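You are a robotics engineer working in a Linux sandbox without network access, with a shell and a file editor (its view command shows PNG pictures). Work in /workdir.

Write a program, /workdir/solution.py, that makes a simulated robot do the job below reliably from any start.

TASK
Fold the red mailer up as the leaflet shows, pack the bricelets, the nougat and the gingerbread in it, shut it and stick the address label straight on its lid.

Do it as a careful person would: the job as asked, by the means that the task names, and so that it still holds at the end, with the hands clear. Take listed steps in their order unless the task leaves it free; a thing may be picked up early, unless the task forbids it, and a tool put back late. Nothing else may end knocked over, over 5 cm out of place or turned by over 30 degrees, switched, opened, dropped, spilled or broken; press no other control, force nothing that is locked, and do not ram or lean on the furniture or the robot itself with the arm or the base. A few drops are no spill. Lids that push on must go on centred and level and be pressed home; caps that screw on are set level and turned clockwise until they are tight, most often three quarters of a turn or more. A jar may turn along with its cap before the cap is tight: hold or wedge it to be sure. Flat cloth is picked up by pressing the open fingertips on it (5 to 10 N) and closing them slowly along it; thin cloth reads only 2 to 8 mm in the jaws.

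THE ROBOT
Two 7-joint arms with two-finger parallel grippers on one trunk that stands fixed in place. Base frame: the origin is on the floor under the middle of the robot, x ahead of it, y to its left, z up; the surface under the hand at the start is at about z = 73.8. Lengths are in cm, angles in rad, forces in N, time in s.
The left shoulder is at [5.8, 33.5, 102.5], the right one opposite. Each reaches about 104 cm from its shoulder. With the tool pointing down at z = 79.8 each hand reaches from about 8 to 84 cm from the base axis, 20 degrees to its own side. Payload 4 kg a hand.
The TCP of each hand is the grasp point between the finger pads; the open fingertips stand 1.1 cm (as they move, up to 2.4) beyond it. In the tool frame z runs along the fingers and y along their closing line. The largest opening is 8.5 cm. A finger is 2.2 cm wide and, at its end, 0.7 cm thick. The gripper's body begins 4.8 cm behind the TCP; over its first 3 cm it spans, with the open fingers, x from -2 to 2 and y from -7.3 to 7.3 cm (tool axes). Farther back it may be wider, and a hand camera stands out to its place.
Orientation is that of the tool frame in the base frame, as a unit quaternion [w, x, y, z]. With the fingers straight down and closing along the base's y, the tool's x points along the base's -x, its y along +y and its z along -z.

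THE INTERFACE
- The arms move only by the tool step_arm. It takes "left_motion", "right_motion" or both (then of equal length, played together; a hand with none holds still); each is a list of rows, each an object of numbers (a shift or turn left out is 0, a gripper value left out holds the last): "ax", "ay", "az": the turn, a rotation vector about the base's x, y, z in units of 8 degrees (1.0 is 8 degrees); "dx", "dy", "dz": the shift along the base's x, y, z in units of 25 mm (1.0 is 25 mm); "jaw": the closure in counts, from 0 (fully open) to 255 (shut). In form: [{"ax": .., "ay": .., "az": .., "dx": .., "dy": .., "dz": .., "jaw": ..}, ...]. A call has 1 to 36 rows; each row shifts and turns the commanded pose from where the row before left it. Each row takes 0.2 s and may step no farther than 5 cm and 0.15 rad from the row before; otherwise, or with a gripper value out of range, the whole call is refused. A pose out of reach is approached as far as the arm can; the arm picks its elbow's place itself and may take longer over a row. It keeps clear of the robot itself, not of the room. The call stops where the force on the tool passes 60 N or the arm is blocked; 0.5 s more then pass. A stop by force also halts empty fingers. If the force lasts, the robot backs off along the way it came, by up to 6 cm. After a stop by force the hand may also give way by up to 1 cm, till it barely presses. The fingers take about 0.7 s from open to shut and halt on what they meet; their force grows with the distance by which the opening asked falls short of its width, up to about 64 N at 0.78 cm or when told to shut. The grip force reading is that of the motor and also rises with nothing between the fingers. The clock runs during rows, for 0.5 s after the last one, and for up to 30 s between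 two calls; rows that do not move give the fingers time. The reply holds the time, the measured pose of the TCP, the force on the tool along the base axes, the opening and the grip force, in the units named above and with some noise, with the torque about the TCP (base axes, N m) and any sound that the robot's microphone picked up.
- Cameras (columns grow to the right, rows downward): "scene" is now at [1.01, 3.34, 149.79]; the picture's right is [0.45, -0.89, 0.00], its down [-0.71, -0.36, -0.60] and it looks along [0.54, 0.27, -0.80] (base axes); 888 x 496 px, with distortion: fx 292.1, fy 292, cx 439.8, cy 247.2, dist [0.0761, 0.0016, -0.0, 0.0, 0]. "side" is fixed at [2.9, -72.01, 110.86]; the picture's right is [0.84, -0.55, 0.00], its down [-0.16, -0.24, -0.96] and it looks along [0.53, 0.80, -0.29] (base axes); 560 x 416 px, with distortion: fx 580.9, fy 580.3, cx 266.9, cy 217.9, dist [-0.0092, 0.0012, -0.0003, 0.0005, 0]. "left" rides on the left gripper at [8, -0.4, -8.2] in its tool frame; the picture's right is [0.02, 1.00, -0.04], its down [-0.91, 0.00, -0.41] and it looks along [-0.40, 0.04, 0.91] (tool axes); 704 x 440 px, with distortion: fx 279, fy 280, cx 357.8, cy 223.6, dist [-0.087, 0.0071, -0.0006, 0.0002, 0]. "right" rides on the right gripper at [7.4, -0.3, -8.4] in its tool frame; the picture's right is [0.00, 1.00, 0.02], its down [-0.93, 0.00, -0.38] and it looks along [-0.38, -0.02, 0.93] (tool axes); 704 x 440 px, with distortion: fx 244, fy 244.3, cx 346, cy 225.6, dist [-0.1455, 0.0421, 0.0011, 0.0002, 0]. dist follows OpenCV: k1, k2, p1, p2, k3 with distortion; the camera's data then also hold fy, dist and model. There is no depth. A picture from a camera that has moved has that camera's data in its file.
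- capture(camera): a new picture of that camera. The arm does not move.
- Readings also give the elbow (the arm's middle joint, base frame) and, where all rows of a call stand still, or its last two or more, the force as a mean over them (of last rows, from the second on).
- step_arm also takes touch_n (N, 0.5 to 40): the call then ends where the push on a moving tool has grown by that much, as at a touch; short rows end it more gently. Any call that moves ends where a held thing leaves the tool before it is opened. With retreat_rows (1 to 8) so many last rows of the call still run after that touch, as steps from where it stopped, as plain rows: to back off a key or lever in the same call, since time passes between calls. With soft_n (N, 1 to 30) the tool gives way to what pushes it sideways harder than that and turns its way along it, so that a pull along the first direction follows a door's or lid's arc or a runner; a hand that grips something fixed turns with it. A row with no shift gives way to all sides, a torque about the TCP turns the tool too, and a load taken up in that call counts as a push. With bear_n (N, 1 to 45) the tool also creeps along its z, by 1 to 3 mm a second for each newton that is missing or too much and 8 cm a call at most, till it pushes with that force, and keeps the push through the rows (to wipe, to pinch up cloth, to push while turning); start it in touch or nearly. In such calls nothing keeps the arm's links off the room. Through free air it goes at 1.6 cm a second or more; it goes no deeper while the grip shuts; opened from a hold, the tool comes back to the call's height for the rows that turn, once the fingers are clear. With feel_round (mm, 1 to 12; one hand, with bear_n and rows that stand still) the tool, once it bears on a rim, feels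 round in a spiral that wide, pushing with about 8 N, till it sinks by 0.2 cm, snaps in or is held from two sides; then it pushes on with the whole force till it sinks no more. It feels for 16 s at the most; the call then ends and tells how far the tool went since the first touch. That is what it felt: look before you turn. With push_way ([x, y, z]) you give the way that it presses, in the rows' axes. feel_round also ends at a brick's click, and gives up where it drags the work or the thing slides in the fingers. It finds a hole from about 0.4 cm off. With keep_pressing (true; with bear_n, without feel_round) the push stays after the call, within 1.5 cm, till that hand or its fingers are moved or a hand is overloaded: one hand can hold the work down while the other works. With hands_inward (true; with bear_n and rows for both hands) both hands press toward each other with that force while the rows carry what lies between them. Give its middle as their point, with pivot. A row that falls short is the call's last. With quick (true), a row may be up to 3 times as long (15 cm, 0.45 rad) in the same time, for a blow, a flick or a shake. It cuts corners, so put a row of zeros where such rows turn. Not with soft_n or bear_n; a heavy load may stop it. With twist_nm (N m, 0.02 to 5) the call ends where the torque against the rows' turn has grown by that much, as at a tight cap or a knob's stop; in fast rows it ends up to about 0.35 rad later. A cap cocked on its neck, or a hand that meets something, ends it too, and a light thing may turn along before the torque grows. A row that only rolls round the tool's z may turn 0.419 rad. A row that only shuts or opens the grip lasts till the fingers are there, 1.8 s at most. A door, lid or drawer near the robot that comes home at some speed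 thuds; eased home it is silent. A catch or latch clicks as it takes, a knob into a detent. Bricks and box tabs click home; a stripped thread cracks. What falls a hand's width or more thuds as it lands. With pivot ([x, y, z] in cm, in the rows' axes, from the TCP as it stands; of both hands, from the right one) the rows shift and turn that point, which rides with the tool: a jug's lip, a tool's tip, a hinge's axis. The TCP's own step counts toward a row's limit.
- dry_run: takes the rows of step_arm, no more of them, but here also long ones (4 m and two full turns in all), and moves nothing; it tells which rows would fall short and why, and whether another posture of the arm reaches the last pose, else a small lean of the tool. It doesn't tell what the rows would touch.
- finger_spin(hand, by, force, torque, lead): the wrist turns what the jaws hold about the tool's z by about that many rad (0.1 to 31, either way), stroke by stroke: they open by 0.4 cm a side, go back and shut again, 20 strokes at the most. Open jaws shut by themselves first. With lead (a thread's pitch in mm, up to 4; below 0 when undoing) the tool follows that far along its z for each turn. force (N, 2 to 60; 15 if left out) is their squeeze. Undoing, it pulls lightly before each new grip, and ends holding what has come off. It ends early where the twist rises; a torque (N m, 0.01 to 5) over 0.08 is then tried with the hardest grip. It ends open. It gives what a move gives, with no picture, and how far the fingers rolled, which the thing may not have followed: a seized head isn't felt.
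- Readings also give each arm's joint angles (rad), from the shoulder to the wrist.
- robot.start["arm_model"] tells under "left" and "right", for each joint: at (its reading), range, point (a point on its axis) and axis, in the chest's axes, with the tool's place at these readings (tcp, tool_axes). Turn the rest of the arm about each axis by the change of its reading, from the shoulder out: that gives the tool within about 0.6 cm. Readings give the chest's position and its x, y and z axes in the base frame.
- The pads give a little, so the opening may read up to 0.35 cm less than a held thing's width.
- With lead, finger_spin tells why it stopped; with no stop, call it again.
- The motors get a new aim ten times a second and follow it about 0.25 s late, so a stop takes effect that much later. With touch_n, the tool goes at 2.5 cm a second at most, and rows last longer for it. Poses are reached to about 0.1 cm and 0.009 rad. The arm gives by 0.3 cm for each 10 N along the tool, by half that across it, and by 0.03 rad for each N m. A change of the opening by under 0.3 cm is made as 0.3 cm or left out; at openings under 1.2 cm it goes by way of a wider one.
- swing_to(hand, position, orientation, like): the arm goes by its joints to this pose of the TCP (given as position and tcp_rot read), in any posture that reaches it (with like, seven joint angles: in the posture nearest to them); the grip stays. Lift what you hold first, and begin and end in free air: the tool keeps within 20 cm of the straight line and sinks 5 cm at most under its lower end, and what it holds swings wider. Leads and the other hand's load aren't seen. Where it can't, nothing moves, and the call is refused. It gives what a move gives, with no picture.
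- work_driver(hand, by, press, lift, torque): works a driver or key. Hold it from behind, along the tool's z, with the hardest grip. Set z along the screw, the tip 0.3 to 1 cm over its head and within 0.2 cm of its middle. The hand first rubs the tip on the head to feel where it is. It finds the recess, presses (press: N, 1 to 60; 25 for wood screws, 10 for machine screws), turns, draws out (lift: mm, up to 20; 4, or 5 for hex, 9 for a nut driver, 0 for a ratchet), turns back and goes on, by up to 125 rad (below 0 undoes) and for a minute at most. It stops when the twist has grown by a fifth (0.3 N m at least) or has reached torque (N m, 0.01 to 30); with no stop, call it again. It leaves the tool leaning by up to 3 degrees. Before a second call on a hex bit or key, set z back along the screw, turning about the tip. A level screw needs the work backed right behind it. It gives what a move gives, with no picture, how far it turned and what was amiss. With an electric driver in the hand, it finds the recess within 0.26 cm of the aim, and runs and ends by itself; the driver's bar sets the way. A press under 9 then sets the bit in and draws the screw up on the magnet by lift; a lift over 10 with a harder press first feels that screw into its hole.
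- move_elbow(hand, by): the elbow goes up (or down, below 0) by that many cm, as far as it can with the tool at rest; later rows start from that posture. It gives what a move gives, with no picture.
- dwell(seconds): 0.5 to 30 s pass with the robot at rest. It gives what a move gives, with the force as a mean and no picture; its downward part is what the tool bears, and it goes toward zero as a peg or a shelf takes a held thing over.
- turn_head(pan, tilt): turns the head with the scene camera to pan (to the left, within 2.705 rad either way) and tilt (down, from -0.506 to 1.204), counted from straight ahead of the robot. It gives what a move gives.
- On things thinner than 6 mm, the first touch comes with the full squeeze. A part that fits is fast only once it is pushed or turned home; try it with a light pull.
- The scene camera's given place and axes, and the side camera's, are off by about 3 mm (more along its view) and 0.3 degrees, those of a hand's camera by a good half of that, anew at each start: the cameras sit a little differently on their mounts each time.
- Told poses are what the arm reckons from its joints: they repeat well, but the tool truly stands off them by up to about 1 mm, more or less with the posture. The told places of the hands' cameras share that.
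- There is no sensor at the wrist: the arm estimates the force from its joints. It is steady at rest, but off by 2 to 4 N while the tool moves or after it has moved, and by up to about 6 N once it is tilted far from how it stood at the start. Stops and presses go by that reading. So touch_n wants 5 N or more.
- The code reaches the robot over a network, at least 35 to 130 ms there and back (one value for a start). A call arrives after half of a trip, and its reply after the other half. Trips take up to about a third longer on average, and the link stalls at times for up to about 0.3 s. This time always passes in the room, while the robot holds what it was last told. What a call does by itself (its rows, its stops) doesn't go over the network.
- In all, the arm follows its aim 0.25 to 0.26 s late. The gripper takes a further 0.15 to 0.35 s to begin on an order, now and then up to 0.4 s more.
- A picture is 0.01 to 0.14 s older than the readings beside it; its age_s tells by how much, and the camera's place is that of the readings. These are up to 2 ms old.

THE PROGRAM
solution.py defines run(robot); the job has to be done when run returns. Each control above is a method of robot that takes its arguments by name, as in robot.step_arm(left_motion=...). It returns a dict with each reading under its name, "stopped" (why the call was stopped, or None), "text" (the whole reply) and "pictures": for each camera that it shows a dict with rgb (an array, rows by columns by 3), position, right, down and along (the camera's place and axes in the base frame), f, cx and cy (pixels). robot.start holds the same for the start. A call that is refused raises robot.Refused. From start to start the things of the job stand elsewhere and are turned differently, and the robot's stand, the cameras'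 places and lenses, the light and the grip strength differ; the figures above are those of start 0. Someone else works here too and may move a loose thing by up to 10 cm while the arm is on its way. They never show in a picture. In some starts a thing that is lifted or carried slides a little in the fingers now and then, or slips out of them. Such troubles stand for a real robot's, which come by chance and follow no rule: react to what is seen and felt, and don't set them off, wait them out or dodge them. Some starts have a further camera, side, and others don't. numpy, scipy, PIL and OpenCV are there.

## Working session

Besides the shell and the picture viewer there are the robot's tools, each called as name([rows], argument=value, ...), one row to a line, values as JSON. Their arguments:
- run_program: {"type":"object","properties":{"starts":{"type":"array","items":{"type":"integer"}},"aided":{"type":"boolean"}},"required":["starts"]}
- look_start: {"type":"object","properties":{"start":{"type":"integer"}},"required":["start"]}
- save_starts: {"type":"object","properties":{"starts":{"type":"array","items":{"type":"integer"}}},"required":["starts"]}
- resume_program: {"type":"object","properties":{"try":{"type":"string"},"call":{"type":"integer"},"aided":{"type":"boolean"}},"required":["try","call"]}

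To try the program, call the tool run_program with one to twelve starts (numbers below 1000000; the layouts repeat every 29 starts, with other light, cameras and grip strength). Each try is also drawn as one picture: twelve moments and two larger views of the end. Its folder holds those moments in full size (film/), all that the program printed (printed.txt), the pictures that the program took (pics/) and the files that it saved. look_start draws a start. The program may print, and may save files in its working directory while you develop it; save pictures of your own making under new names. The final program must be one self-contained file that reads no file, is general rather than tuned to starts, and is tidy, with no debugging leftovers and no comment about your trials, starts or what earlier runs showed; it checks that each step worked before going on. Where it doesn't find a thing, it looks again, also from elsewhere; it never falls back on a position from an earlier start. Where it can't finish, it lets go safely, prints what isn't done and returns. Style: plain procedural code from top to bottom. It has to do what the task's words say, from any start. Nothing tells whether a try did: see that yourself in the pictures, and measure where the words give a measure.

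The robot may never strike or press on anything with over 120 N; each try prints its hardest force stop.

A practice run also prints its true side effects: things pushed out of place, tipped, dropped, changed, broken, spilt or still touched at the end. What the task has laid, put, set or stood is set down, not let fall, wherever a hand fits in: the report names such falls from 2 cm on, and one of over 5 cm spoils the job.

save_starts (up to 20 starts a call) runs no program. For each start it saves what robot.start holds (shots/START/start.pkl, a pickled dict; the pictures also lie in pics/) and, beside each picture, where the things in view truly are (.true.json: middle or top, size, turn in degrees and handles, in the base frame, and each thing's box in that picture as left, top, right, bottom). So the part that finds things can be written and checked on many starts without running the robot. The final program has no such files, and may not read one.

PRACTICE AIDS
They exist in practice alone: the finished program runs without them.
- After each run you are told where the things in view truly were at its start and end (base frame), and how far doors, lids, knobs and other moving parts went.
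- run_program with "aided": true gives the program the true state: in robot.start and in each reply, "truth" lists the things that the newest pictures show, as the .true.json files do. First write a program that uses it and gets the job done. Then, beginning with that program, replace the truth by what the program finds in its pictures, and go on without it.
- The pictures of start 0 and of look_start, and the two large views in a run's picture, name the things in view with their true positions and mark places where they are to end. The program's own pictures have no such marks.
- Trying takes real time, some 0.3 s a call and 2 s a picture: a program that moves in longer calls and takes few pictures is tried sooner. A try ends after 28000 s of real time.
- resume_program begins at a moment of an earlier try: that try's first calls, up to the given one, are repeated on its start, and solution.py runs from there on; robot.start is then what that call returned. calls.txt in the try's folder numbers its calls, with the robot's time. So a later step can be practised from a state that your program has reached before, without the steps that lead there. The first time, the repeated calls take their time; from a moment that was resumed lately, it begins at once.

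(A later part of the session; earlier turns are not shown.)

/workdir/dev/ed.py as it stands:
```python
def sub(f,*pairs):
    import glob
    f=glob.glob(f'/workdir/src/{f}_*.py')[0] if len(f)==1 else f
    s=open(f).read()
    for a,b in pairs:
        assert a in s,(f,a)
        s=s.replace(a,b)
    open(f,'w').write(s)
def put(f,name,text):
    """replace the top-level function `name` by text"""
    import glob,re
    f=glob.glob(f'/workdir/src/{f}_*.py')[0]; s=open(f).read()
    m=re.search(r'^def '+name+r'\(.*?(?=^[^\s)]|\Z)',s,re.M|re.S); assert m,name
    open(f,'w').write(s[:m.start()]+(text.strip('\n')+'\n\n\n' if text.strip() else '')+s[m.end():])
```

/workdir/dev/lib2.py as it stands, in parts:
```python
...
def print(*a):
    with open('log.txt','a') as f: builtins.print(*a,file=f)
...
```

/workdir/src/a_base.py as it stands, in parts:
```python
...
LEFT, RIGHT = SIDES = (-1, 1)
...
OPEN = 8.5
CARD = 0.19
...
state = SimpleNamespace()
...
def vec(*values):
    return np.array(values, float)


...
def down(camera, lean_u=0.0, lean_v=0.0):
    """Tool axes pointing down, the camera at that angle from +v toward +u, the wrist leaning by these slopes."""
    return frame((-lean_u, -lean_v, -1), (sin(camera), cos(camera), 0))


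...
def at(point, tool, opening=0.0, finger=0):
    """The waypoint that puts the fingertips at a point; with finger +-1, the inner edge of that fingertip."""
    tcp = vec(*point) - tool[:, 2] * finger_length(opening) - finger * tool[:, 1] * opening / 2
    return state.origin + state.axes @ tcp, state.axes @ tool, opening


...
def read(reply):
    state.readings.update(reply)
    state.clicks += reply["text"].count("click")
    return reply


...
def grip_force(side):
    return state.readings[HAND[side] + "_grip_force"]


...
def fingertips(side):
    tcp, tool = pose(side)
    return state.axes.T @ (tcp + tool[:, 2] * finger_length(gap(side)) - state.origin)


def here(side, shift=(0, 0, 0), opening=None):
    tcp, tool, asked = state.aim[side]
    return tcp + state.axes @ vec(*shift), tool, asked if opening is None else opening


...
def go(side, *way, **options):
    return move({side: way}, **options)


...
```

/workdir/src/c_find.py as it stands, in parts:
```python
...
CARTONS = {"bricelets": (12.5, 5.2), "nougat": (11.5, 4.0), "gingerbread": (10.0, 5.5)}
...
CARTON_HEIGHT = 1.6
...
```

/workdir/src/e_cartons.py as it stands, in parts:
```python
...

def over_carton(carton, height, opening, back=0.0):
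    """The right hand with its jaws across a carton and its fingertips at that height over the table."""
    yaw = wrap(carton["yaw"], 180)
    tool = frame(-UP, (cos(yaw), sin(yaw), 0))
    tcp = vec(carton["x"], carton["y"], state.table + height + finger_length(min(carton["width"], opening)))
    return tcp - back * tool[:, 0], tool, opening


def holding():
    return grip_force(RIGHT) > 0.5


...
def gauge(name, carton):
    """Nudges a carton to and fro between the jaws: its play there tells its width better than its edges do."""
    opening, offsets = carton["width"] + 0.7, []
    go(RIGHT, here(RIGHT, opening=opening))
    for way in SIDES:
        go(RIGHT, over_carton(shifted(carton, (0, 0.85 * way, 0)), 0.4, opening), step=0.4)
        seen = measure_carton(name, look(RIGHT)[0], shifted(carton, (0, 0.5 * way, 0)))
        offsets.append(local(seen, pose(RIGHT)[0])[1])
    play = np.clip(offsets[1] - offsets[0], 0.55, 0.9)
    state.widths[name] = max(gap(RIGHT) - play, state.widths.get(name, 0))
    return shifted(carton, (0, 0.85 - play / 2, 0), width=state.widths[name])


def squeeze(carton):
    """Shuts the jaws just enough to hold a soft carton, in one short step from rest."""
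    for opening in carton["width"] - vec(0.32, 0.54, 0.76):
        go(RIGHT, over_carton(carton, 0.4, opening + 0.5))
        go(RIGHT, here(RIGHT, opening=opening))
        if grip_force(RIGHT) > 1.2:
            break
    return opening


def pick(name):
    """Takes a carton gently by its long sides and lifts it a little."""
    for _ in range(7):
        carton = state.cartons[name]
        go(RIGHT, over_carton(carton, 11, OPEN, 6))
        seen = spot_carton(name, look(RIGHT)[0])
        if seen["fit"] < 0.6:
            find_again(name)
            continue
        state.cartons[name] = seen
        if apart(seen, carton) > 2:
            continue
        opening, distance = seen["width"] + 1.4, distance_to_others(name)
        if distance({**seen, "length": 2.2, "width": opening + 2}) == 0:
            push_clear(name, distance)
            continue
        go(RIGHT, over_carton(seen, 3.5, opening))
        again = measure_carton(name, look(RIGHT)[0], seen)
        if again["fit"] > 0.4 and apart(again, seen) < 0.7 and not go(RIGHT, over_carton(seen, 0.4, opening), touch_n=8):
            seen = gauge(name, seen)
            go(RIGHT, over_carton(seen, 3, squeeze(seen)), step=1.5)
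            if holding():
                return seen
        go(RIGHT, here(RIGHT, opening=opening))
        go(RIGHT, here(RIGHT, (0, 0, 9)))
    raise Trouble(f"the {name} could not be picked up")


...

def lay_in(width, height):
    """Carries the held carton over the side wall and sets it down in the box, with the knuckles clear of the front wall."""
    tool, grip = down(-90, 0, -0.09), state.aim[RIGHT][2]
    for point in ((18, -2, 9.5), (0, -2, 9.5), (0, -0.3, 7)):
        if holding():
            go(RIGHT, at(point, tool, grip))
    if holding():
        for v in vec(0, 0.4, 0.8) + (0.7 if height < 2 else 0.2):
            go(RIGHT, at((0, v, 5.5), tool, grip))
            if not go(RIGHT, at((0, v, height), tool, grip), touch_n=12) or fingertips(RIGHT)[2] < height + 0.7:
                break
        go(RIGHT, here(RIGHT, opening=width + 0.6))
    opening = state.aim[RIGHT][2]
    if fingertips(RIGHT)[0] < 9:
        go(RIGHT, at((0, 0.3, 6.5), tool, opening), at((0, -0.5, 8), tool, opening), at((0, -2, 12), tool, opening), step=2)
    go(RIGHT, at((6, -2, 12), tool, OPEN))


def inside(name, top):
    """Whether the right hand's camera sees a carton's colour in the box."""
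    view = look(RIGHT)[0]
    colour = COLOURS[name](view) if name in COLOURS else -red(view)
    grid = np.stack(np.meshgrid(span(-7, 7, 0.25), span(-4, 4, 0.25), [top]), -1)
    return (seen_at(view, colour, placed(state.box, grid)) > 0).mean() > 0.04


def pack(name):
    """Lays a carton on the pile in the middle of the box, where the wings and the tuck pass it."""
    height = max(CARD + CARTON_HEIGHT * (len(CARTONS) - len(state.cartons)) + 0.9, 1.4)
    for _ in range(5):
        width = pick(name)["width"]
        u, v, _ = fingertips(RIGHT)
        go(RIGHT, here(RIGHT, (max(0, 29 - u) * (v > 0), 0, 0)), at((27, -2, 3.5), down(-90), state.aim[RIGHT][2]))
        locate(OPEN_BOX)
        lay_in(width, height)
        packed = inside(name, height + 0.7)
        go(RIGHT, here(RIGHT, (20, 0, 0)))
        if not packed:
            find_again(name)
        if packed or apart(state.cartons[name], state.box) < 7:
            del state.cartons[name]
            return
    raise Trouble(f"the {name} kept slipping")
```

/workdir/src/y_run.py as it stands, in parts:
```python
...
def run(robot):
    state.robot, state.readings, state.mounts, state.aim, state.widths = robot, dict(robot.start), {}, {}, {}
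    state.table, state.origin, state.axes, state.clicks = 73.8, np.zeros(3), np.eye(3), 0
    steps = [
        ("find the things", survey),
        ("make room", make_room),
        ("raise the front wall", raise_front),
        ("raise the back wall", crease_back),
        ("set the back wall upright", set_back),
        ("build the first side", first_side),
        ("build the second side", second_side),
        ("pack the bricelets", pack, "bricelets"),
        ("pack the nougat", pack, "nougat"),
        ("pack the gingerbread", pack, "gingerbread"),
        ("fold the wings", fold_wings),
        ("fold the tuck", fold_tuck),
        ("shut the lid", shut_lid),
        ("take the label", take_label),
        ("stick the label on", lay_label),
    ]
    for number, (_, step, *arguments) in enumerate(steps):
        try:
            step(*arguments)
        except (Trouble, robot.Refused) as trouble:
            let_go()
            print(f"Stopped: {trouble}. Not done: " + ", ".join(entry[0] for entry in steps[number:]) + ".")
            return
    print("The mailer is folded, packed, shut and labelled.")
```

```bash
cd /workdir && for n in bricelets nougat gingerbread; do echo $n; grep -h "^=$n" runs/05*/log.txt | grep -o '\[[0-9., ]*\]' | sort | uniq -c | awk '{printf "%s%s%s ", $2,$3,$4}'; echo; done; cat runs/054_start36/printed.txt | tail -5; W=200 dev/lg 054 36 9 'squeeze|gauge|=gin|heard' | head -20
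```

```text
bricelets
[12.5,5.2,1.7] 
nougat
[10.7,3.7,1.5] [10.9,3.8,1.7] [11.0,3.8,1.6] [11.1,3.9,1.6] [11.2,3.9,1.5] [11.2,3.9,1.6] [11.3,3.9,1.5] [11.4,4.0,1.5] [12.0,4.2,1.7] [12.3,4.3,1.6] 
gingerbread
[10.0,5.5,1.6] [10.1,5.5,1.6] [10.2,5.6,1.5] [10.2,5.6,1.6] [10.4,5.7,1.6] [10.6,5.9,1.5] [10.8,6.0,1.5] [9.2,5.1,1.6] [9.5,5.2,1.5] [9.7,5.4,1.6] [9.9,5.4,1.5] 
The mailer is folded, packed, shut and labelled.
=gingerbread x=71.09 y=-28.34 z=74.57 length=9.6 width=5.31 yaw=104.3 fit=1.00 | err (-0.1 0.1 0.8) 0.3 [9.9, 5.4, 1.5] t0
=gingerbread x=71.19 y=-28.64 z=74.57 length=9.7 width=5.20 yaw=104.3 fit=1.00 | err (-0.0 -0.2 0.8) 0.3 [9.9, 5.4, 1.5] t0
#272 gauge:817 R(32.1 17.5 0.5) g6.04/0.0 F(1 1 -1) | (-0.0 0.3 0.1) 0 lwt=82 rbe=90 rfe=90 riw=94 row=90 rwt=86
#273 gauge:819 R(31.9 18.4 0.6) g6.04/0.4 F(3 -2 0) | (-0.0 0.3 0.1) 0 lwt=82 rbe=90 rfe=90 riw=94 row=90 rwt=86
=gingerbread x=71.67 y=-28.59 z=74.57 length=9.7 width=5.17 yaw=104.6 fit=1.00 | err (0.1 -0.4 0.8) 0.6 [9.9, 5.4, 1.5] t0
#275 gauge:819 R(32.3 16.8 0.6) g6.04/0.0 F(1 2 -2) | (-0.0 0.3 0.1) 0 lwt=82 rbe=90 rfe=90 riw=94 row=90 rwt=86
=gingerbread x=70.69 y=-28.82 z=74.57 length=9.7 width=5.16 yaw=104.3 fit=1.00 | err (0.1 -0.3 0.8) 0.3 [9.9, 5.4, 1.5] t0
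#277 squeeze:830 R(32.3 17.0 0.4) g5.72/0.0 F(1 2 -1) | (-0.0 0.3 0.1) 0 lwt=82 rbe=90 rfe=90 riw=94 row=90 rwt=86
#278 squeeze:831 R(32.3 17.0 0.4) g5.28/21.7 F(0 0 0) | (-0.0 0.3 0.1) 0 lwt=82 rbe=90 rfe=90 riw=94 row=90 rwt=86
!TEXT heard: crack
=gingerbread x=70.48 y=-28.34 z=74.57 length=9.6 width=4.83 yaw=104.5 fit=1.00 | err (-0.0 0.1 0.8) -0.5 [9.9, 5.4, 1.5] t0
=gingerbread x=70.51 y=-28.61 z=74.57 length=9.7 width=4.69 yaw=104.6 fit=1.00 | err (0.0 -0.2 0.8) -0.4 [9.9, 5.4, 1.5] t0
#287 gauge:817 R(32.1 16.9 0.5) g5.48/0.0 F(2 0 1) | (-0.0 0.3 0.1) 0 lwt=82 rbe=90 rfe=90 riw=94 row=90 rwt=86
#288 gauge:819 R(31.9 17.8 0.5) g5.52/0.4 F(1 0 0) | (-0.0 0.3 0.1) 0 lwt=82 rbe=90 rfe=90 riw=94 row=90 rwt=86
=gingerbread x=71.10 y=-28.59 z=74.57 length=9.7 width=4.68 yaw=104.7 fit=1.00 | err (-0.0 -0.4 0.8) 0.7 [9.9, 5.4, 1.5] t0
#290 gauge:819 R(32.3 16.1 0.6) g5.48/0.1 F(2 2 -2) | (-0.0 0.3 0.1) 0 lwt=82 rbe=90 rfe=90 riw=94 row=90 rwt=86
=gingerbread x=69.99 y=-28.89 z=74.57 length=9.7 width=4.68 yaw=104.0 fit=1.00 | err (0.1 -0.3 0.8) 0.0 [9.9, 5.4, 1.5] t0
#292 squeeze:830 R(32.2 16.4 0.4) g5.80/0.1 F(1 0 0) | (-0.0 0.3 0.1) 0 lwt=82 rbe=90 rfe=90 riw=94 row=90 rwt=86
#293 squeeze:831 R(32.2 16.4 0.3) g5.20/0.0 F(1 0 0) | (-0.0 0.3 0.1) 0 lwt=82 rbe=90 rfe=90 riw=94 row=90 rwt=86
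#294 squeeze:830 R(32.2 16.4 0.4) g5.48/0.0 F(1 0 0) | (-0.0 0.3 0.1) 0 lwt=82 rbe=90 rfe=90 riw=94 row=90 rwt=86
```

```bash
cd /workdir && cat dev/x_exp.py; grep -v '^#' runs/051_start4/log.txt | tail -30 | cut -c1-250
```

```text
def make_room():
    import random
    work_at(state.box); rnd = random.Random(1)
    for name in CARTONS:
        s = pick(name); W = s['width']
        go(RIGHT, over_carton(s, 0.4, state.aim[RIGHT][2]))
        W = min(W, gap(RIGHT) + 0.06); off = 0
        for k in range(110):
            d, step, pre, row = rnd.choice((0.08, 0.15, 0.22, 0.29)), rnd.choice((0.35, 0.6, 1.3)), rnd.choice('ctn'), rnd.choice('jm')
            G = W - d + step; play = (G - W) / 2; way = -1 if off > 0 else 1
            go(RIGHT, here(RIGHT, opening=G))
            if pre != 'c':
                off += way * (play + 0.15 if pre == 't' else 0.7 * play)
                go(RIGHT, over_carton(shifted(s, (0, off, 0), yaw=s['yaw'] + rnd.uniform(-1.5, 1.5)), 0.4, G), step=0.4)
            t, g0 = state.readings['t'], gap(RIGHT)
            go(RIGHT, here(RIGHT, (0, 0, 0 if row == 'j' else 0.06 * (1 if fingertips(RIGHT)[2] < 0.4 else -1)), W - d))
            F = state.readings['right_grip_force']; tx = state.readings['text']
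            _log('EXP', name, d, step, pre, row, f"{W - d:.2f} {g0:.2f} {gap(RIGHT):.2f} {F:.1f} {state.readings['t'] - t:.1f}", int('crack' in tx or 'left the tool' in tx))
            if F < 0.5 and d > 0.2: W -= 0.15


EXP gingerbread 0.08 0.35 t m 5.30 5.67 5.37 3.0 1.2 0
EXP gingerbread 0.22 0.35 c j 5.16 5.64 5.32 8.9 1.1 0
EXP gingerbread 0.22 0.35 t m 5.16 5.59 5.37 5.7 1.2 0
EXP gingerbread 0.15 1.3 n m 5.23 6.51 5.37 5.8 1.2 0
EXP gingerbread 0.15 0.6 c j 5.23 5.81 5.37 5.1 1.0 0
EXP gingerbread 0.22 1.3 c j 5.16 6.51 5.37 5.6 1.2 0
EXP gingerbread 0.15 0.35 t j 5.23 5.64 5.37 6.3 1.3 0
EXP gingerbread 0.29 0.35 c j 5.09 5.37 5.37 15.0 1.2 0
EXP gingerbread 0.08 0.35 t m 5.30 5.67 5.40 3.8 1.3 0
EXP gingerbread 0.08 0.6 c j 5.30 5.97 5.40 1.4 1.2 0
EXP gingerbread 0.29 0.35 n j 5.09 5.37 5.32 12.4 1.0 0
EXP gingerbread 0.08 0.6 t m 5.30 5.89 5.37 3.2 1.2 0
EXP gingerbread 0.15 1.3 c m 5.23 6.51 5.37 5.0 1.2 0
EXP gingerbread 0.29 1.3 t j 5.09 6.45 5.32 9.1 1.4 0
EXP gingerbread 0.29 0.35 t m 5.09 5.32 5.32 9.9 0.8 0
EXP gingerbread 0.15 0.6 n m 5.23 5.89 5.32 50.9 2.2 0
EXP gingerbread 0.08 1.3 t m 5.30 6.67 5.37 0.1 1.2 0
EXP gingerbread 0.22 0.6 t m 5.16 5.75 5.37 7.9 1.0 0
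EXP gingerbread 0.29 0.35 c j 5.09 5.37 5.37 14.6 1.3 0
EXP gingerbread 0.22 0.35 c j 5.16 5.59 5.37 7.3 1.0 0
EXP gingerbread 0.15 1.3 t j 5.23 6.51 5.37 5.9 1.3 0
EXP gingerbread 0.29 0.6 n j 5.09 5.72 5.37 10.4 1.0 0
EXP gingerbread 0.08 0.35 n j 5.30 5.72 5.40 3.9 1.3 0
EXP gingerbread 0.29 0.6 t j 5.09 5.67 5.32 12.0 1.2 0
EXP gingerbread 0.15 1.3 n j 5.23 6.59 5.37 3.1 1.2 0
EXP gingerbread 0.29 0.35 t j 5.09 5.37 5.32 13.0 1.2 0
EXP gingerbread 0.29 0.6 n j 5.09 5.67 5.37 13.2 1.4 0
EXP gingerbread 0.15 0.6 t m 5.23 5.81 5.37 7.0 1.0 0
EXP gingerbread 0.22 0.35 n m 5.16 5.64 5.37 10.3 1.0 0
EXP gingerbread 0.08 1.3 t m 5.30 6.59 5.37 1.7 1.4 0
```

```bash
cd /workdir && for s in 30 4 5; do echo start $s; grep -c EXP runs/051_start$s/log.txt; grep EXP runs/051_start$s/log.txt | awk '{n++; if ($10>19 || $12==1) print n, $0}' | head -30; done; python3 - <<'E'
import numpy as np,collections
for s in (30,4,5):
    R=[l.split() for l in open(f'/workdir/runs/051_start{s}/log.txt') if l.startswith('EXP')]
    for n in ('bricelets','nougat','gingerbread'):
        out=[]
        for d in ('0.08','0.15','0.22','0.29'):
            r=[x for x in R if x[1]==n and x[2]==d]
            if r: out.append(f"{d}: n{len(r)} ask{np.median([float(x[6]) for x in r]):.2f} g{np.median([float(x[8]) for x in r]):.2f} F{np.median([float(x[9]) for x in r]):.1f} ev{sum(float(x[9])>19 or x[11]=='1' for x in r)}")
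        print(s,n[:3],' | '.join(out))
E
```

```text
start 30
330
29 EXP bricelets 0.08 0.6 c m 5.13 5.75 5.19 58.9 1.1 0
77 EXP bricelets 0.29 0.35 n m 4.92 5.24 5.24 19.8 1.4 0
158 EXP nougat 0.29 0.6 n m 3.47 4.12 3.79 20.4 1.0 0
182 EXP nougat 0.22 0.35 t m 3.54 3.88 3.88 19.9 1.3 0
185 EXP nougat 0.29 0.35 n m 3.47 3.79 3.79 20.7 1.3 0
188 EXP nougat 0.29 1.3 n j 3.47 4.80 3.84 20.8 1.8 0
254 EXP gingerbread 0.15 1.3 c m 5.05 6.40 5.19 27.1 1.4 0
264 EXP gingerbread 0.15 0.35 n m 5.05 5.52 5.19 26.0 1.0 0
319 EXP gingerbread 0.29 0.35 c j 4.91 5.24 5.19 19.9 1.3 0
326 EXP gingerbread 0.29 0.35 t j 4.91 5.24 5.19 19.4 1.1 0
start 4
330
21 EXP bricelets 0.22 1.3 t m 5.01 6.37 5.16 20.4 1.2 0
90 EXP bricelets 0.15 0.6 c m 5.08 5.72 5.13 49.8 1.2 0
132 EXP nougat 0.15 1.3 n m 4.15 5.51 4.21 20.5 1.0 0
142 EXP nougat 0.15 0.6 t j 4.15 4.81 4.24 3.3 2.0 1
186 EXP nougat 0.15 1.3 n j 4.15 5.51 4.24 3.2 2.2 1
316 EXP gingerbread 0.15 0.6 n m 5.23 5.89 5.32 50.9 2.2 0
start 5
330
7 EXP bricelets 0.08 0.6 n j 5.06 5.69 6.00 0.0 2.0 1
22 EXP bricelets 0.08 0.6 n j 5.06 5.69 5.09 39.3 1.4 0
40 EXP bricelets 0.08 0.6 n m 5.06 5.69 5.09 40.4 1.2 0
49 EXP bricelets 0.29 0.35 t m 4.85 5.23 5.11 19.3 1.3 0
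50 EXP bricelets 0.08 0.35 c m 5.06 5.47 5.09 39.2 1.2 0
54 EXP bricelets 0.08 0.35 c j 5.06 5.47 5.09 39.8 1.2 0
68 EXP bricelets 0.08 0.6 t m 5.06 5.71 5.52 1.8 2.4 1
80 EXP bricelets 0.08 1.3 n j 5.06 6.36 5.09 40.4 1.3 0
157 EXP nougat 0.15 1.3 c m 3.75 5.11 3.89 4.2 2.6 1
160 EXP nougat 0.15 0.6 t m 3.75 4.39 4.73 0.9 2.3 1
172 EXP nougat 0.15 1.3 t m 3.75 5.04 3.84 23.1 1.1 0
245 EXP gingerbread 0.08 1.3 n j 5.40 6.77 5.52 2.5 2.1 1
263 EXP gingerbread 0.08 0.35 t m 5.40 5.71 5.47 40.0 1.3 0
276 EXP gingerbread 0.29 0.6 t m 5.19 5.81 5.47 19.1 0.9 0
30 bri 0.08: n23 ask5.13 g5.19 F3.5 ev1 | 0.15: n28 ask5.06 g5.19 F7.7 ev0 | 0.22: n28 ask4.99 g5.19 F12.7 ev0 | 0.29: n31 ask4.92 g5.19 F14.7 ev1
30 nou 0.08: n21 ask3.68 g3.77 F4.2 ev0 | 0.15: n27 ask3.61 g3.77 F8.6 ev0 | 0.22: n40 ask3.54 g3.77 F13.8 ev1 | 0.29: n22 ask3.47 g3.77 F15.0 ev3
30 gin 0.08: n25 ask5.12 g5.19 F3.7 ev0 | 0.15: n27 ask5.05 g5.19 F8.0 ev2 | 0.22: n31 ask4.98 g5.19 F11.1 ev0 | 0.29: n27 ask4.91 g5.19 F14.5 ev2
4 bri 0.08: n23 ask5.15 g5.21 F0.8 ev0 | 0.15: n28 ask5.08 g5.21 F3.8 ev1 | 0.22: n28 ask5.01 g5.21 F6.5 ev1 | 0.29: n31 ask4.94 g5.21 F10.1 ev0
4 nou 0.08: n21 ask4.22 g4.29 F2.3 ev0 | 0.15: n27 ask4.15 g4.24 F5.1 ev3 | 0.22: n40 ask4.08 g4.24 F6.5 ev0 | 0.29: n22 ask4.01 g4.24 F9.9 ev0
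4 gin 0.08: n25 ask5.30 g5.37 F1.7 ev0 | 0.15: n27 ask5.23 g5.37 F5.8 ev1 | 0.22: n31 ask5.16 g5.37 F7.6 ev0 | 0.29: n27 ask5.09 g5.32 F10.6 ev0
5 bri 0.08: n23 ask5.06 g5.16 F4.4 ev7 | 0.15: n28 ask4.99 g5.16 F7.2 ev0 | 0.22: n28 ask4.92 g5.16 F12.2 ev0 | 0.29: n31 ask4.85 g5.11 F17.5 ev1
5 nou 0.08: n21 ask3.82 g3.91 F3.0 ev0 | 0.15: n27 ask3.75 g3.89 F6.0 ev3 | 0.22: n40 ask3.68 g3.89 F9.9 ev0 | 0.29: n22 ask3.61 g3.84 F13.1 ev0
5 gin 0.08: n25 ask5.40 g5.52 F3.7 ev2 | 0.15: n27 ask5.33 g5.52 F6.8 ev0 | 0.22: n31 ask5.26 g5.47 F12.6 ev0 | 0.29: n27 ask5.19 g5.47 F15.9 ev1
```

```bash
cd /workdir && grep -l crack runs/*/log.txt | tr '\n' ' '; echo; for f in runs/036_start0 runs/041_start0 runs/042_start0; do [ -f $f/log.txt ] && { echo $f; grep -B3 -m3 crack $f/log.txt | cut -c1-110; }; done
```

```text
runs/036_start0/log.txt runs/041_start0/log.txt runs/042_start0/log.txt runs/043_start1/log.txt runs/044_start0/log.txt runs/044_start1/log.txt runs/045_start0/log.txt runs/045_start1/log.txt runs/046_start0/log.txt runs/050_start8/log.txt runs/050_start9/log.txt runs/054_start36/log.txt 
runs/036_start0
#32 pick:740 R(36.7 2.2 0.4) g3.80/0 F(-1 -2 3) | (-0.2 -0.8 0.1) 0 t0 
#33 pick:740 R(36.7 2.2 0.4) g3.60/5 F(-0 -1 2) | (-0.2 -0.8 0.1) 0 t0 
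#34 pick:740 R(36.7 2.2 0.4) g3.20/7 F(-0 -1 3) | (-0.2 -0.8 0.1) 0 t0 
!TEXT heard: crack
--
#48 pick:740 R(32.1 -9.5 0.5) g5.17/2 F(0 -0 1) | (-0.2 -0.8 0.1) 0 t0 
#49 pick:740 R(32.1 -9.4 0.5) g4.84/5 F(0 0 2) | (-0.2 -0.8 0.1) 0 t0 
#50 pick:740 R(32.1 -9.4 0.5) g4.55/6 F(1 -0 4) | (-0.2 -0.8 0.1) 0 t0 
!TEXT heard: crack
--
#65 pick:740 R(32.7 13.8 0.6) g5.24/0 F(0 2 1) | (-0.2 -0.8 0.1) 0 t0 
#66 pick:740 R(32.7 13.9 0.6) g4.97/7 F(0 2 2) | (-0.2 -0.8 0.1) 0 t0 
#67 pick:740 R(32.6 13.9 0.6) g4.72/8 F(1 2 3) | (-0.2 -0.8 0.1) 0 t0 
!TEXT heard: crack
runs/041_start0
=bricelets x=34.53 y=-22.00 z=75.35 length=12.4 width=5.10 yaw=106.8 fit=1.00 | err (-0.2 0.1 0.7) -0.2 [12.5,
#30 pick:785 R(31.8 -9.1 -0.1) g6.80/0.0 F(1 0 1) | (-0.3 -0.3 -0.8) 0 t0 
#31 pick:787 R(31.8 -9.1 -0.5) g4.48/26.1 F(1 -0 6) | (-0.3 -0.3 -0.8) 0 t0 
!TEXT heard: crack
--
#253 pick:787 R(28.8 8.6 0.4) g4.91/1.1 F(2 1 -0) | (-0.1 0.4 0.2) -0 t0 bw=88 lwt=82 rbe=90 rfe=90 riw=99 row
!STOP stopped in row 2 (right hand): the held thing left the tool; the commanded pose is now the measured 
#254 pick:787 R(28.8 8.6 0.4) g4.84/3.2 F(2 1 -0) | (-0.1 0.4 0.2) -0 t0 bw=88 lwt=82 rbe=90 rfe=90 riw=99 row
!TEXT heard: crack
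runs/042_start0
=bricelets x=34.55 y=-22.05 z=75.35 length=12.3 width=5.06 yaw=106.9 fit=1.00 | err (-0.1 0.1 0.7) -0.1 [12.5,
#30 make_room:1324 R(32.2 -8.7 0.8) g6.80/0.1 F(0 0 2) | (0.1 0.1 0.2) 0 t0 
#31 make_room:1329 R(32.2 -8.6 0.3) g4.52/29.7 F(0 -1 7) | (0.1 0.1 0.2) 0 t0 
!TEXT heard: crack
--
#226 make_room:1334 R(36.9 3.2 0.4) g3.73/2.4 F(-1 -1 1) | (0.1 0.1 0.2) 0 t0 
#227 make_room:1338 R(36.9 3.2 0.6) g5.08/0.2 F(-1 -1 1) | (0.1 0.1 0.2) 0 t0 
#228 make_room:1334 R(36.8 3.2 0.4) g3.11/24.3 F(-1 -0 1) | (0.1 0.1 0.2) 0 t0 
!TEXT heard: crack
```

```bash
cd /workdir && python3 - <<'E'
exec(open('dev/ed.py').read())
put('e','squeeze','''
def squeeze(carton):
    """Shuts the jaws just enough to hold a soft carton, in one short step from rest; a little more once they prove stiff."""
    for opening in carton["width"] - vec(0.32, 0.54, 0.76) - np.interp(state.borne, [7, 13], [0, 0.09]):
        go(RIGHT, over_carton(carton, GRIP_HEIGHT, opening + 0.5))
        go(RIGHT, here(RIGHT, opening=opening))
        if grip_force(RIGHT) > 1.2:
            break
    state.borne = max(state.borne, grip_force(RIGHT))
    return opening
''')
put('e','lay_in','''
def lay_in(width, layer):
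    """Carries the held carton over the side wall and sets it down in the box, whose walls the knuckles only just pass."""
    tool, steep, grip = down(-90, 0, -0.08), down(-90, 0, -0.25), state.aim[RIGHT][2]
    v, height = ((0.75, 2.15), (0.35, 2.7), (0.1, 4.3))[layer]
    entry = vec(0, 1.45, height + 1.65)
    for waypoint in (at((18, -2, 9.5), tool, grip), at((0, -2, 9.5), tool, grip), at((0, 1.2, 6.5), steep, grip)):
        if holding():
            go(RIGHT, waypoint)
    if holding():
        for shift in (0, 0.4, -0.4):
            touched = go(RIGHT, at(entry + shift * Y, steep, grip), at((0, v + shift, height), tool, grip), touch_n=12)
            if not touched or fingertips(RIGHT)[2] < height + 0.6 or shift < 0:
                break
            go(RIGHT, at((0, 1.2, 6.5), steep, grip))
        go(RIGHT, here(RIGHT, opening=width + 0.35))
        go(RIGHT, here(RIGHT, (0, 0, max(0, pile(layer + 1) + 0.7 - fingertips(RIGHT)[2]))), step=0.5)
    go(RIGHT, here(RIGHT, opening=2.5))
    if fingertips(RIGHT)[0] < 9:
        go(RIGHT, at((0, 0, 6.5), tool, 2.5), at((0, -2, 12), tool, 2.5), step=2)
    go(RIGHT, at((6, -2, 12), tool, OPEN))
''')
sub('e',('''def over_carton(''','''GRIP_HEIGHT = 0.45


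def over_carton('''),
('''def lay_in(''','''def pile(layers):
    return CARD + 1.65 * layers


def lay_in('''),
('''0.85 * way, 0)), 0.4, opening)''','''0.85 * way, 0)), GRIP_HEIGHT, opening)'''),
('''over_carton(seen, 0.4, opening)''','''over_carton(seen, GRIP_HEIGHT, opening)'''),
('''    height = max(CARD + CARTON_HEIGHT * (len(CARTONS) - len(state.cartons)) + 0.9, 1.4)
''','''    layer = len(CARTONS) - len(state.cartons)
'''),
('''        lay_in(width, height)
        packed = inside(name, height + 0.7)''','''        lay_in(width, layer)
        packed = inside(name, pile(layer + 1))'''))
sub('y',('state.clicks = 73.8, np.zeros(3), np.eye(3), 0','state.clicks, state.borne = 73.8, np.zeros(3), np.eye(3), 0, 0'))
E
dev/mk 056_start32 7
```

```text
resume 056_start32 call 224
```

resume_program(try="056_start32", call=224, aided=true)

```text
start 32: the program ran to its end; ended at 790 s after 188 calls; force stops 0; side effects: none; picture: runs/057_start32/film.png
truly, at the start (base frame, cm): red mailer middle [43.4, 5.6, 73.9], turned -76.0 degrees; bricelets middle [36.8, -24.5, 74.7], turned 85.0 degrees; red mailer inside top [43.8, 5.7, 74.0], turned -76.0 degrees; nougat middle [53.7, -27.1, 74.6], turned -121.0 degrees; gingerbread middle [62.3, -18.1, 74.7], turned -58.0 degrees; address label middle [49.5, 44.2, 81.4], turned -80.0 degrees; red mailer right inner wall middle [48.4, -14.3, 73.9], turned to 0.0 degrees (shut 90.0, open 0.0); red mailer right wall top middle [47.5, -10.7, 73.9], turned to 0.0 degrees (shut 90.0, open 0.0); red mailer left back ear middle [49.5, 19.2, 73.9], turned to 0.0 degrees (shut 90.0, open 0.0); red mailer right outer wall middle [46.6, -6.9, 73.9], turned to -0.0 degrees (shut 90.0, open 0.0); red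 mailer left lid wing middle [58.9, 21.1, 73.9], turned to 0.0 degrees (shut 90.0, open 0.0); red mailer left outer wall middle [40.2, 18.2, 73.9], turned to -0.0 degrees (shut 90.0, open 0.0); red mailer left wall top middle [39.3, 21.9, 73.9], turned to 0.0 degrees (shut 90.0, open 0.0); red mailer left inner wall middle [38.3, 25.5, 73.9], turned to 0.0 degrees (shut 90.0, open 0.0); red mailer right front ear middle [37.2, -8.0, 73.9], turned to -0.0 degrees (shut 90.0, open 0.0); red mailer back wall middle [52.6, 7.9, 73.9], turned to -0.0 degrees (shut 90.0, open 0.0)
truly, at the end (base frame, cm): red mailer middle [53.2, 5.9, 73.9], turned -88.0 degrees; bricelets middle [53.9, 5.7, 74.9], turned 92.0 degrees; red mailer inside top [53.6, 5.9, 74.0], turned -88.0 degrees; nougat middle [53.2, 5.8, 76.5], turned -88.0 degrees; gingerbread middle [53.0, 6.0, 78.0], turned 92.0 degrees; address label middle [53.6, 4.2, 81.1], turned -88.0 degrees; red mailer left wall top middle [52.8, 15.1, 81.2], turned to 88.7 degrees (shut 90.0, open 0.0); red mailer left outer wall middle [52.8, 15.3, 77.6], turned to 89.7 degrees (shut 90.0, open 0.0); red mailer left lid wing middle [52.9, 14.1, 78.2], turned to 97.8 degrees (shut 90.0, open 0.0); label feeder middle [53.2, 44.9, 77.6], turned -80.0 degrees; red mailer left inner wall middle [52.8, 14.8, 77.6], turned to 91.5 degrees (shut 90.0, open 0.0); red mailer left front ear middle [49.6, 14.9, 77.4], turned to 89.5 degrees (shut 90.0, open 0.0); red mailer lid middle [53.2, 5.9, 80.9], turned to 91.5 degrees (shut 90.0, open 0.0); red mailer right wall top middle [53.5, -3.2, 81.2], turned to 88.4 degrees (shut 90.0, open 0.0); red mailer front wall middle [47.3, 5.7, 77.5], turned to 89.4 degrees (shut 90.0, open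 0.0); red mailer tuck flap middle [47.5, 5.7, 77.4], turned to 88.1 degrees (shut 90.0, open 0.0)
truly, parts that move: red mailer right inner wall turns from 90 (shut) to 0 (open) degrees: 0 at the start, 0 to 106.3 on the way, 91 at the end; red mailer right wall top turns from 90 (shut) to 0 (open) degrees: 0 at the start, 0 to 100.9 on the way, 88.4 at the end; red mailer left back ear turns from 90 (shut) to 0 (open) degrees: 0 at the start, -21.7 to 152.5 on the way, 89.5 at the end; red mailer right outer wall turns from 90 (shut) to 0 (open) degrees: -0 at the start, -0 to 90.3 on the way, 89.6 at the end; red mailer left lid wing turns from 90 (shut) to 0 (open) degrees: 0 at the start, 0 to 170.8 on the way, 97.8 at the end; red mailer left outer wall turns from 90 (shut) to 0 (open) degrees: -0 at the start, -0 to 90.3 on the way, 89.7 at the end; red mailer left wall top turns from 90 (shut) to 0 (open) degrees: 0 at the start, 0 to 101.2 on the way, 88.7 at the end; red mailer left inner wall turns from 90 (shut) to 0 (open) degrees: 0 at the start, -0.1 to 104.5 on the way, 91.5 at the end
The mailer is folded, packed, shut and labelled.
```

```bash
cd /workdir && W=130 ALL=1 dev/lg 057 32 7 'lay_in|STOP|TEXT|squeeze' | head -44; W=150 dev/lg 057 32 12
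```

```text
#235 squeeze:834 R(35.8 -12.9 0.5) g5.44/0.0 F(0 0 0) | (-0.1 0.3 0.0) 0 lwt=89 rbe=90 rfe=90 riw=91 row=90 rwt=88
#236 squeeze:835 R(35.8 -12.9 0.5) g5.16/8.1 F(0 0 1) | (-0.1 0.3 0.0) 0 lwt=89 rbe=90 rfe=90 riw=91 row=90 rwt=88
#240 lay_in:892 R(18.1 -2.0 9.5) g5.16/8.5 F(1 0 0) | (-0.1 0.3 0.0) 0 bw=89 fw=90 rbe=90 rfe=90 riw=91 row=90 rwt=88
#241 lay_in:892 R(-0.0 -2.1 9.6) g5.16/8.2 F(2 0 0) | (-0.1 0.3 0.0) 0 bw=89 fw=90 lfe=90 liw=91 low=90 lwt=89 rfe=90 riw=91 rwt=8
#242 lay_in:892 R(0.1 1.1 6.4) g5.16/8.4 F(1 -1 0) | (-0.1 0.3 0.0) 0 bw=89 fw=90 liw=91 low=90 lwt=89 rbe=90 riw=91 row=90 rwt=88
#243 lay_in:895 R(-0.1 0.8 2.2) g5.16/8.2 F(1 1 1) | (-0.2 0.2 0.1) -1 t1 bw=88 fw=90 lbe=90 liw=91 low=90 lwt=89 rbe=90 riw=91 ro
#244 lay_in:899 R(-0.1 0.7 2.4) g5.60/0.0 F(1 0 -1) | (-0.2 0.2 0.1) -1 bw=87 fw=89 lbe=90 liw=91 low=90 lwt=89 rbe=90 riw=91 row=
#245 lay_in:900 R(-0.2 0.8 2.5) g5.60/0.0 F(2 -1 -1) | (-0.2 0.3 0.1) -1 bw=88 fw=89 lbe=90 liw=91 low=90 lwt=89 rbe=90 riw=91 row
#246 lay_in:901 R(-0.1 0.8 2.1) g2.48/0.2 F(2 -1 -1) | (-0.2 0.3 0.0) 0 bw=88 fw=89 lbe=90 liw=91 low=90 lwt=89 rbe=90 riw=91 row=
#247 lay_in:903 R(-0.0 -2.0 12.0) g2.48/0.0 F(1 1 0) | (-0.2 0.3 0.0) 0 bw=88 fw=89 liw=91 lwt=89 rfe=90 riw=91 rwt=88
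#248 lay_in:904 R(6.0 -2.0 12.0) g8.52/0.0 F(1 0 2) | (-0.2 0.3 0.0) 0 bw=88 fw=89 rbe=90 rfe=90 riw=91 row=90 rwt=88
#261 squeeze:834 R(32.8 0.5 0.4) g3.84/0.2 F(1 1 1) | (-0.2 0.3 0.0) 0 rbe=90 rfe=90 riw=91 row=90 rwt=88
#262 squeeze:835 R(32.8 0.5 0.4) g3.64/11.4 F(1 1 1) | (-0.2 0.3 0.0) 0 rbe=90 rfe=90 riw=91 row=90 rwt=88
#266 lay_in:892 R(18.0 -2.0 9.6) g3.64/11.2 F(0 0 -1) | (-0.0 0.2 0.0) 0 bw=88 fw=89 rbe=90 rfe=90 riw=91 row=90 rwt=88
#267 lay_in:892 R(-0.1 -2.0 9.5) g3.64/11.3 F(0 1 -1) | (-0.0 0.2 0.0) 0 bw=88 fw=89 lfe=90 liw=91 low=90 lwt=89 rfe=90 riw=91 rwt
#268 lay_in:892 R(0.0 1.2 6.6) g3.64/11.0 F(1 0 1) | (-0.0 0.2 0.0) 0 bw=88 fw=89 liw=91 low=90 lwt=89 rbe=90 riw=91 row=90 rwt=88
#269 lay_in:895 R(0.1 0.3 2.8) g3.64/10.7 F(1 0 -1) | (-0.0 0.2 0.0) 0 bw=88 fw=89 liw=91 low=90 lwt=89 rbe=90 rfe=90 riw=91 row=9
#270 lay_in:899 R(0.1 0.3 2.8) g4.08/0.1 F(1 0 0) | (-0.0 0.2 0.0) 0 bw=89 fw=89 liw=91 low=90 lwt=89 rbe=90 rfe=90 riw=91 row=90 
#271 lay_in:900 R(0.0 0.3 4.2) g4.08/0.1 F(0 0 -1) | (-0.0 0.2 0.0) 0 bw=89 fw=89 liw=91 low=90 lwt=89 rfe=90 riw=91 row=90 rwt=88
#272 lay_in:901 R(0.0 0.3 4.0) g2.48/0.1 F(0 0 -1) | (-0.0 0.2 0.0) 0 bw=89 fw=89 liw=91 low=90 lwt=89 rfe=90 riw=91 row=90 rwt=88
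#273 lay_in:903 R(0.0 -2.0 11.9) g2.48/0.1 F(2 -1 0) | (-0.0 0.2 0.0) 0 bw=89 fw=89 lfe=90 liw=91 lwt=89 rfe=90 riw=91 rwt=88
#274 lay_in:904 R(6.0 -2.0 12.0) g8.48/0.1 F(0 -1 1) | (-0.0 0.2 0.0) 0 bw=89 fw=89 rbe=90 rfe=90 riw=91 row=90 rwt=88
#287 squeeze:834 R(24.3 14.6 0.4) g5.76/0.0 F(1 -1 0) | (-0.0 0.2 0.0) 0 rbe=90 rfe=90 riw=91 row=90 rwt=88
#288 squeeze:835 R(24.3 14.6 0.4) g5.64/13.2 F(2 -1 0) | (-0.0 0.2 0.0) 0 rbe=90 rfe=90 riw=91 row=90 rwt=88
#292 lay_in:892 R(18.0 -2.0 9.6) g5.64/14.1 F(2 1 -2) | (-0.0 0.3 0.0) 1 bw=89 fw=89 rbe=90 rfe=90 riw=91 row=90 rwt=88
#293 lay_in:892 R(0.0 -2.0 9.5) g5.64/13.2 F(0 0 0) | (-0.0 0.3 0.0) 1 bw=89 fw=89 lfe=90 liw=91 lwt=89 rfe=90 riw=91 row=90 rwt=8
#294 lay_in:892 R(-0.1 1.2 6.6) g5.64/13.9 F(0 0 0) | (-0.0 0.3 0.0) 1 bw=89 fw=89 lbe=90 liw=91 low=90 lwt=89 riw=91 row=90 rwt=8
#295 lay_in:895 R(0.0 0.1 4.3) g5.64/13.5 F(0 -1 1) | (-0.0 0.3 0.0) 1 bw=89 fw=89 liw=91 low=90 lwt=89 rfe=90 riw=91 row=90 rwt=8
#296 lay_in:899 R(0.0 0.1 4.4) g6.08/0.1 F(0 -1 1) | (-0.0 0.3 0.0) 1 bw=89 fw=89 liw=91 low=90 lwt=89 rfe=90 riw=91 row=90 rwt=88
#297 lay_in:900 R(0.0 0.1 5.9) g6.08/0.0 F(0 1 0) | (-0.0 0.3 0.0) 1 bw=89 fw=89 liw=91 low=90 lwt=89 rfe=90 riw=91 row=90 rwt=88
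#298 lay_in:901 R(0.0 0.1 5.3) g2.48/0.1 F(0 1 0) | (-0.0 0.3 0.0) 1 bw=89 fw=89 liw=91 low=90 lwt=89 rfe=90 riw=91 row=90 rwt=88
#299 lay_in:903 R(0.1 -2.0 11.9) g2.48/0.0 F(0 0 0) | (-0.0 0.3 0.0) 1 bw=89 fw=89 liw=91 lwt=89 rfe=90 riw=91 rwt=88
#300 lay_in:904 R(6.0 -2.0 12.0) g8.52/0.1 F(0 0 0) | (-0.0 0.3 0.0) 1 bw=89 fw=89 rbe=90 rfe=90 riw=91 row=90 rwt=88
STEP 12 shut_lid () call 344 t 614.6  
#345 tuck_in:1352 L(-24.1 12.0 11.9) g8.52/0.0 F(0 0 -1) R(1.8 12.5 24.9) g8.44/0.0 F(-1 -1 0) | (0.0 0.0 0.0) 0 bw=89 lfe=90 liw=92 llw=98 low=90 lwt
#346 tuck_in:1354 R(1.8 -0.9 14.0) g8.48/0.9 F(0 -2 2) | (0.0 0.0 0.0) 0 bw=91 fw=89 llw=98 lid=47 rfe=90 riw=91 rlw=98 row=90 rwt=88 tf=72
#347 tuck_in:1355 L(-0.1 10.5 5.1) g8.52/0.1 F(-1 0 -2) | (0.0 0.0 0.0) 0 bw=91 fw=89 llw=98 lid=47 rbe=90 riw=91 rlw=98 row=90 rwt=88 tf=72
#348 tuck_in:1356 L(-0.1 7.0 4.9) g8.52/0.2 F(-1 1 -1) | (0.0 0.0 0.0) 0 bw=91 liw=92 llw=98 lwt=89 lid=47 rbe=90 riw=91 rlw=98 rwt=88 tf=73
#349 tuck_in:1357 R(1.8 -2.1 11.9) g4.48/1.1 F(1 -3 2) | (0.0 0.0 0.0) 0 bw=91 fw=90 liw=92 llw=98 lwt=89 lid=53 rbe=90 rlw=98 rwt=88 tf=113
#350 tuck_in:1358 R(1.8 -3.2 9.7) g4.28/1.8 F(1 -2 0) | (0.0 0.0 0.0) 0 bw=91 fw=90 lid=65 rbe=90 rfe=90 riw=91 rlw=98 row=90 rwt=88 tf=110
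#351 tuck_in:1359 R(1.8 -3.6 10.0) g4.24/0.7 F(1 0 2) | (0.0 0.0 0.0) 0 bw=91 fw=89 llw=98 lid=66 rbe=90 rfe=90 riw=91 rlw=98 rwt=88 tf=105
#352 tuck_in:1360 L(-18.1 11.0 18.0) g8.52/0.1 F(-1 0 -2) | (0.0 0.0 0.0) 0 fw=89 llw=98 lid=66 rbe=90 rfe=90 riw=91 rlw=98 row=90 rwt=88 tf=105
#353 tuck_in:1361 R(1.8 -5.8 10.3) g8.52/1.5 F(0 2 1) | (0.0 0.0 0.0) 0 fw=89 llw=98 lwt=89 lid=69 rfe=90 riw=91 rlw=98 row=90 rwt=88 tf=104
#354 tuck_in:1362 R(1.8 -6.2 7.5) g8.52/1.5 F(0 -1 3) | (0.0 0.0 0.0) 0 fw=89 lfe=90 lid=91 rbe=90 rfe=90 riw=91 rlw=98 row=90 rwt=88 tf=89
#355 tuck_in:1363 R(4.7 -6.3 16.3) g8.48/0.0 F(0 -3 0) | (0.0 0.0 0.0) 0 fw=89 lwt=89 lid=91 rbe=90 rfe=90 riw=91 rlw=98 row=90 rwt=88 tf=89
#356 shut_lid:1369 L(-24.0 0.9 11.9) g8.52/0.1 F(-1 0 -3) R(24.0 0.9 11.8) g8.48/0.2 F(1 0 0) | (0.0 0.0 0.0) 0 liw=92 llw=98 low=90 lwt=89 rbe=90 rfe
=box x=53.19 y=5.97 yaw=-87.9 front=91.0 back=90.4 lid=89.2 tuck=82.4 fit=1.00 | (0.1 0.0 0.0) 0 liw=92 llw=98 low=90 lwt=89 rbe=90 rfe=90 riw=91 rlw=
STEP 13 take_label () call 359 t 648.0  
```

View /workdir/runs/057_start32/film.png

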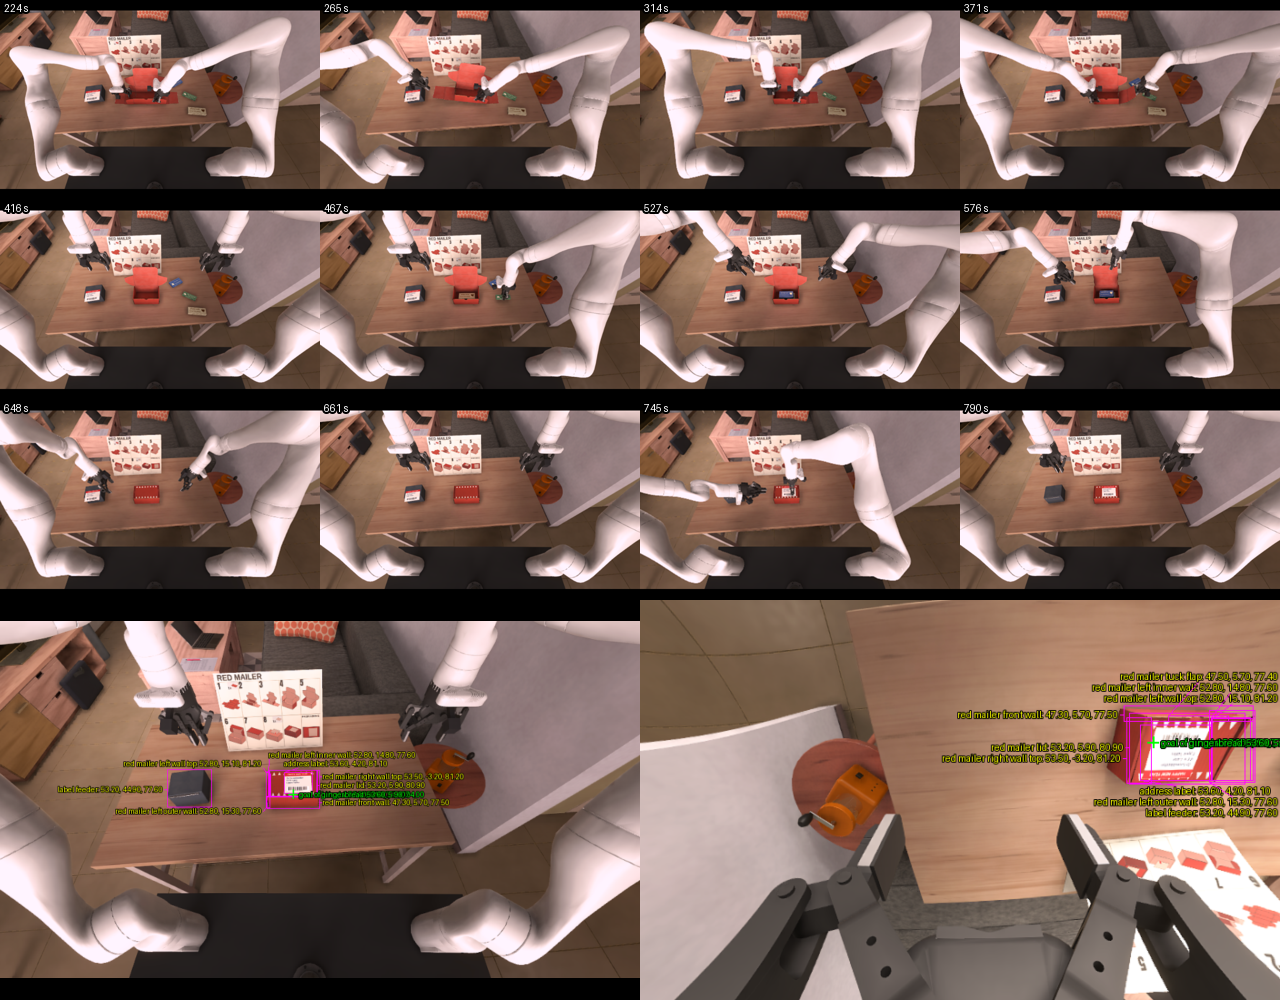

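```bash
cd /workdir && dev/mk
```

```text
(no output)
```

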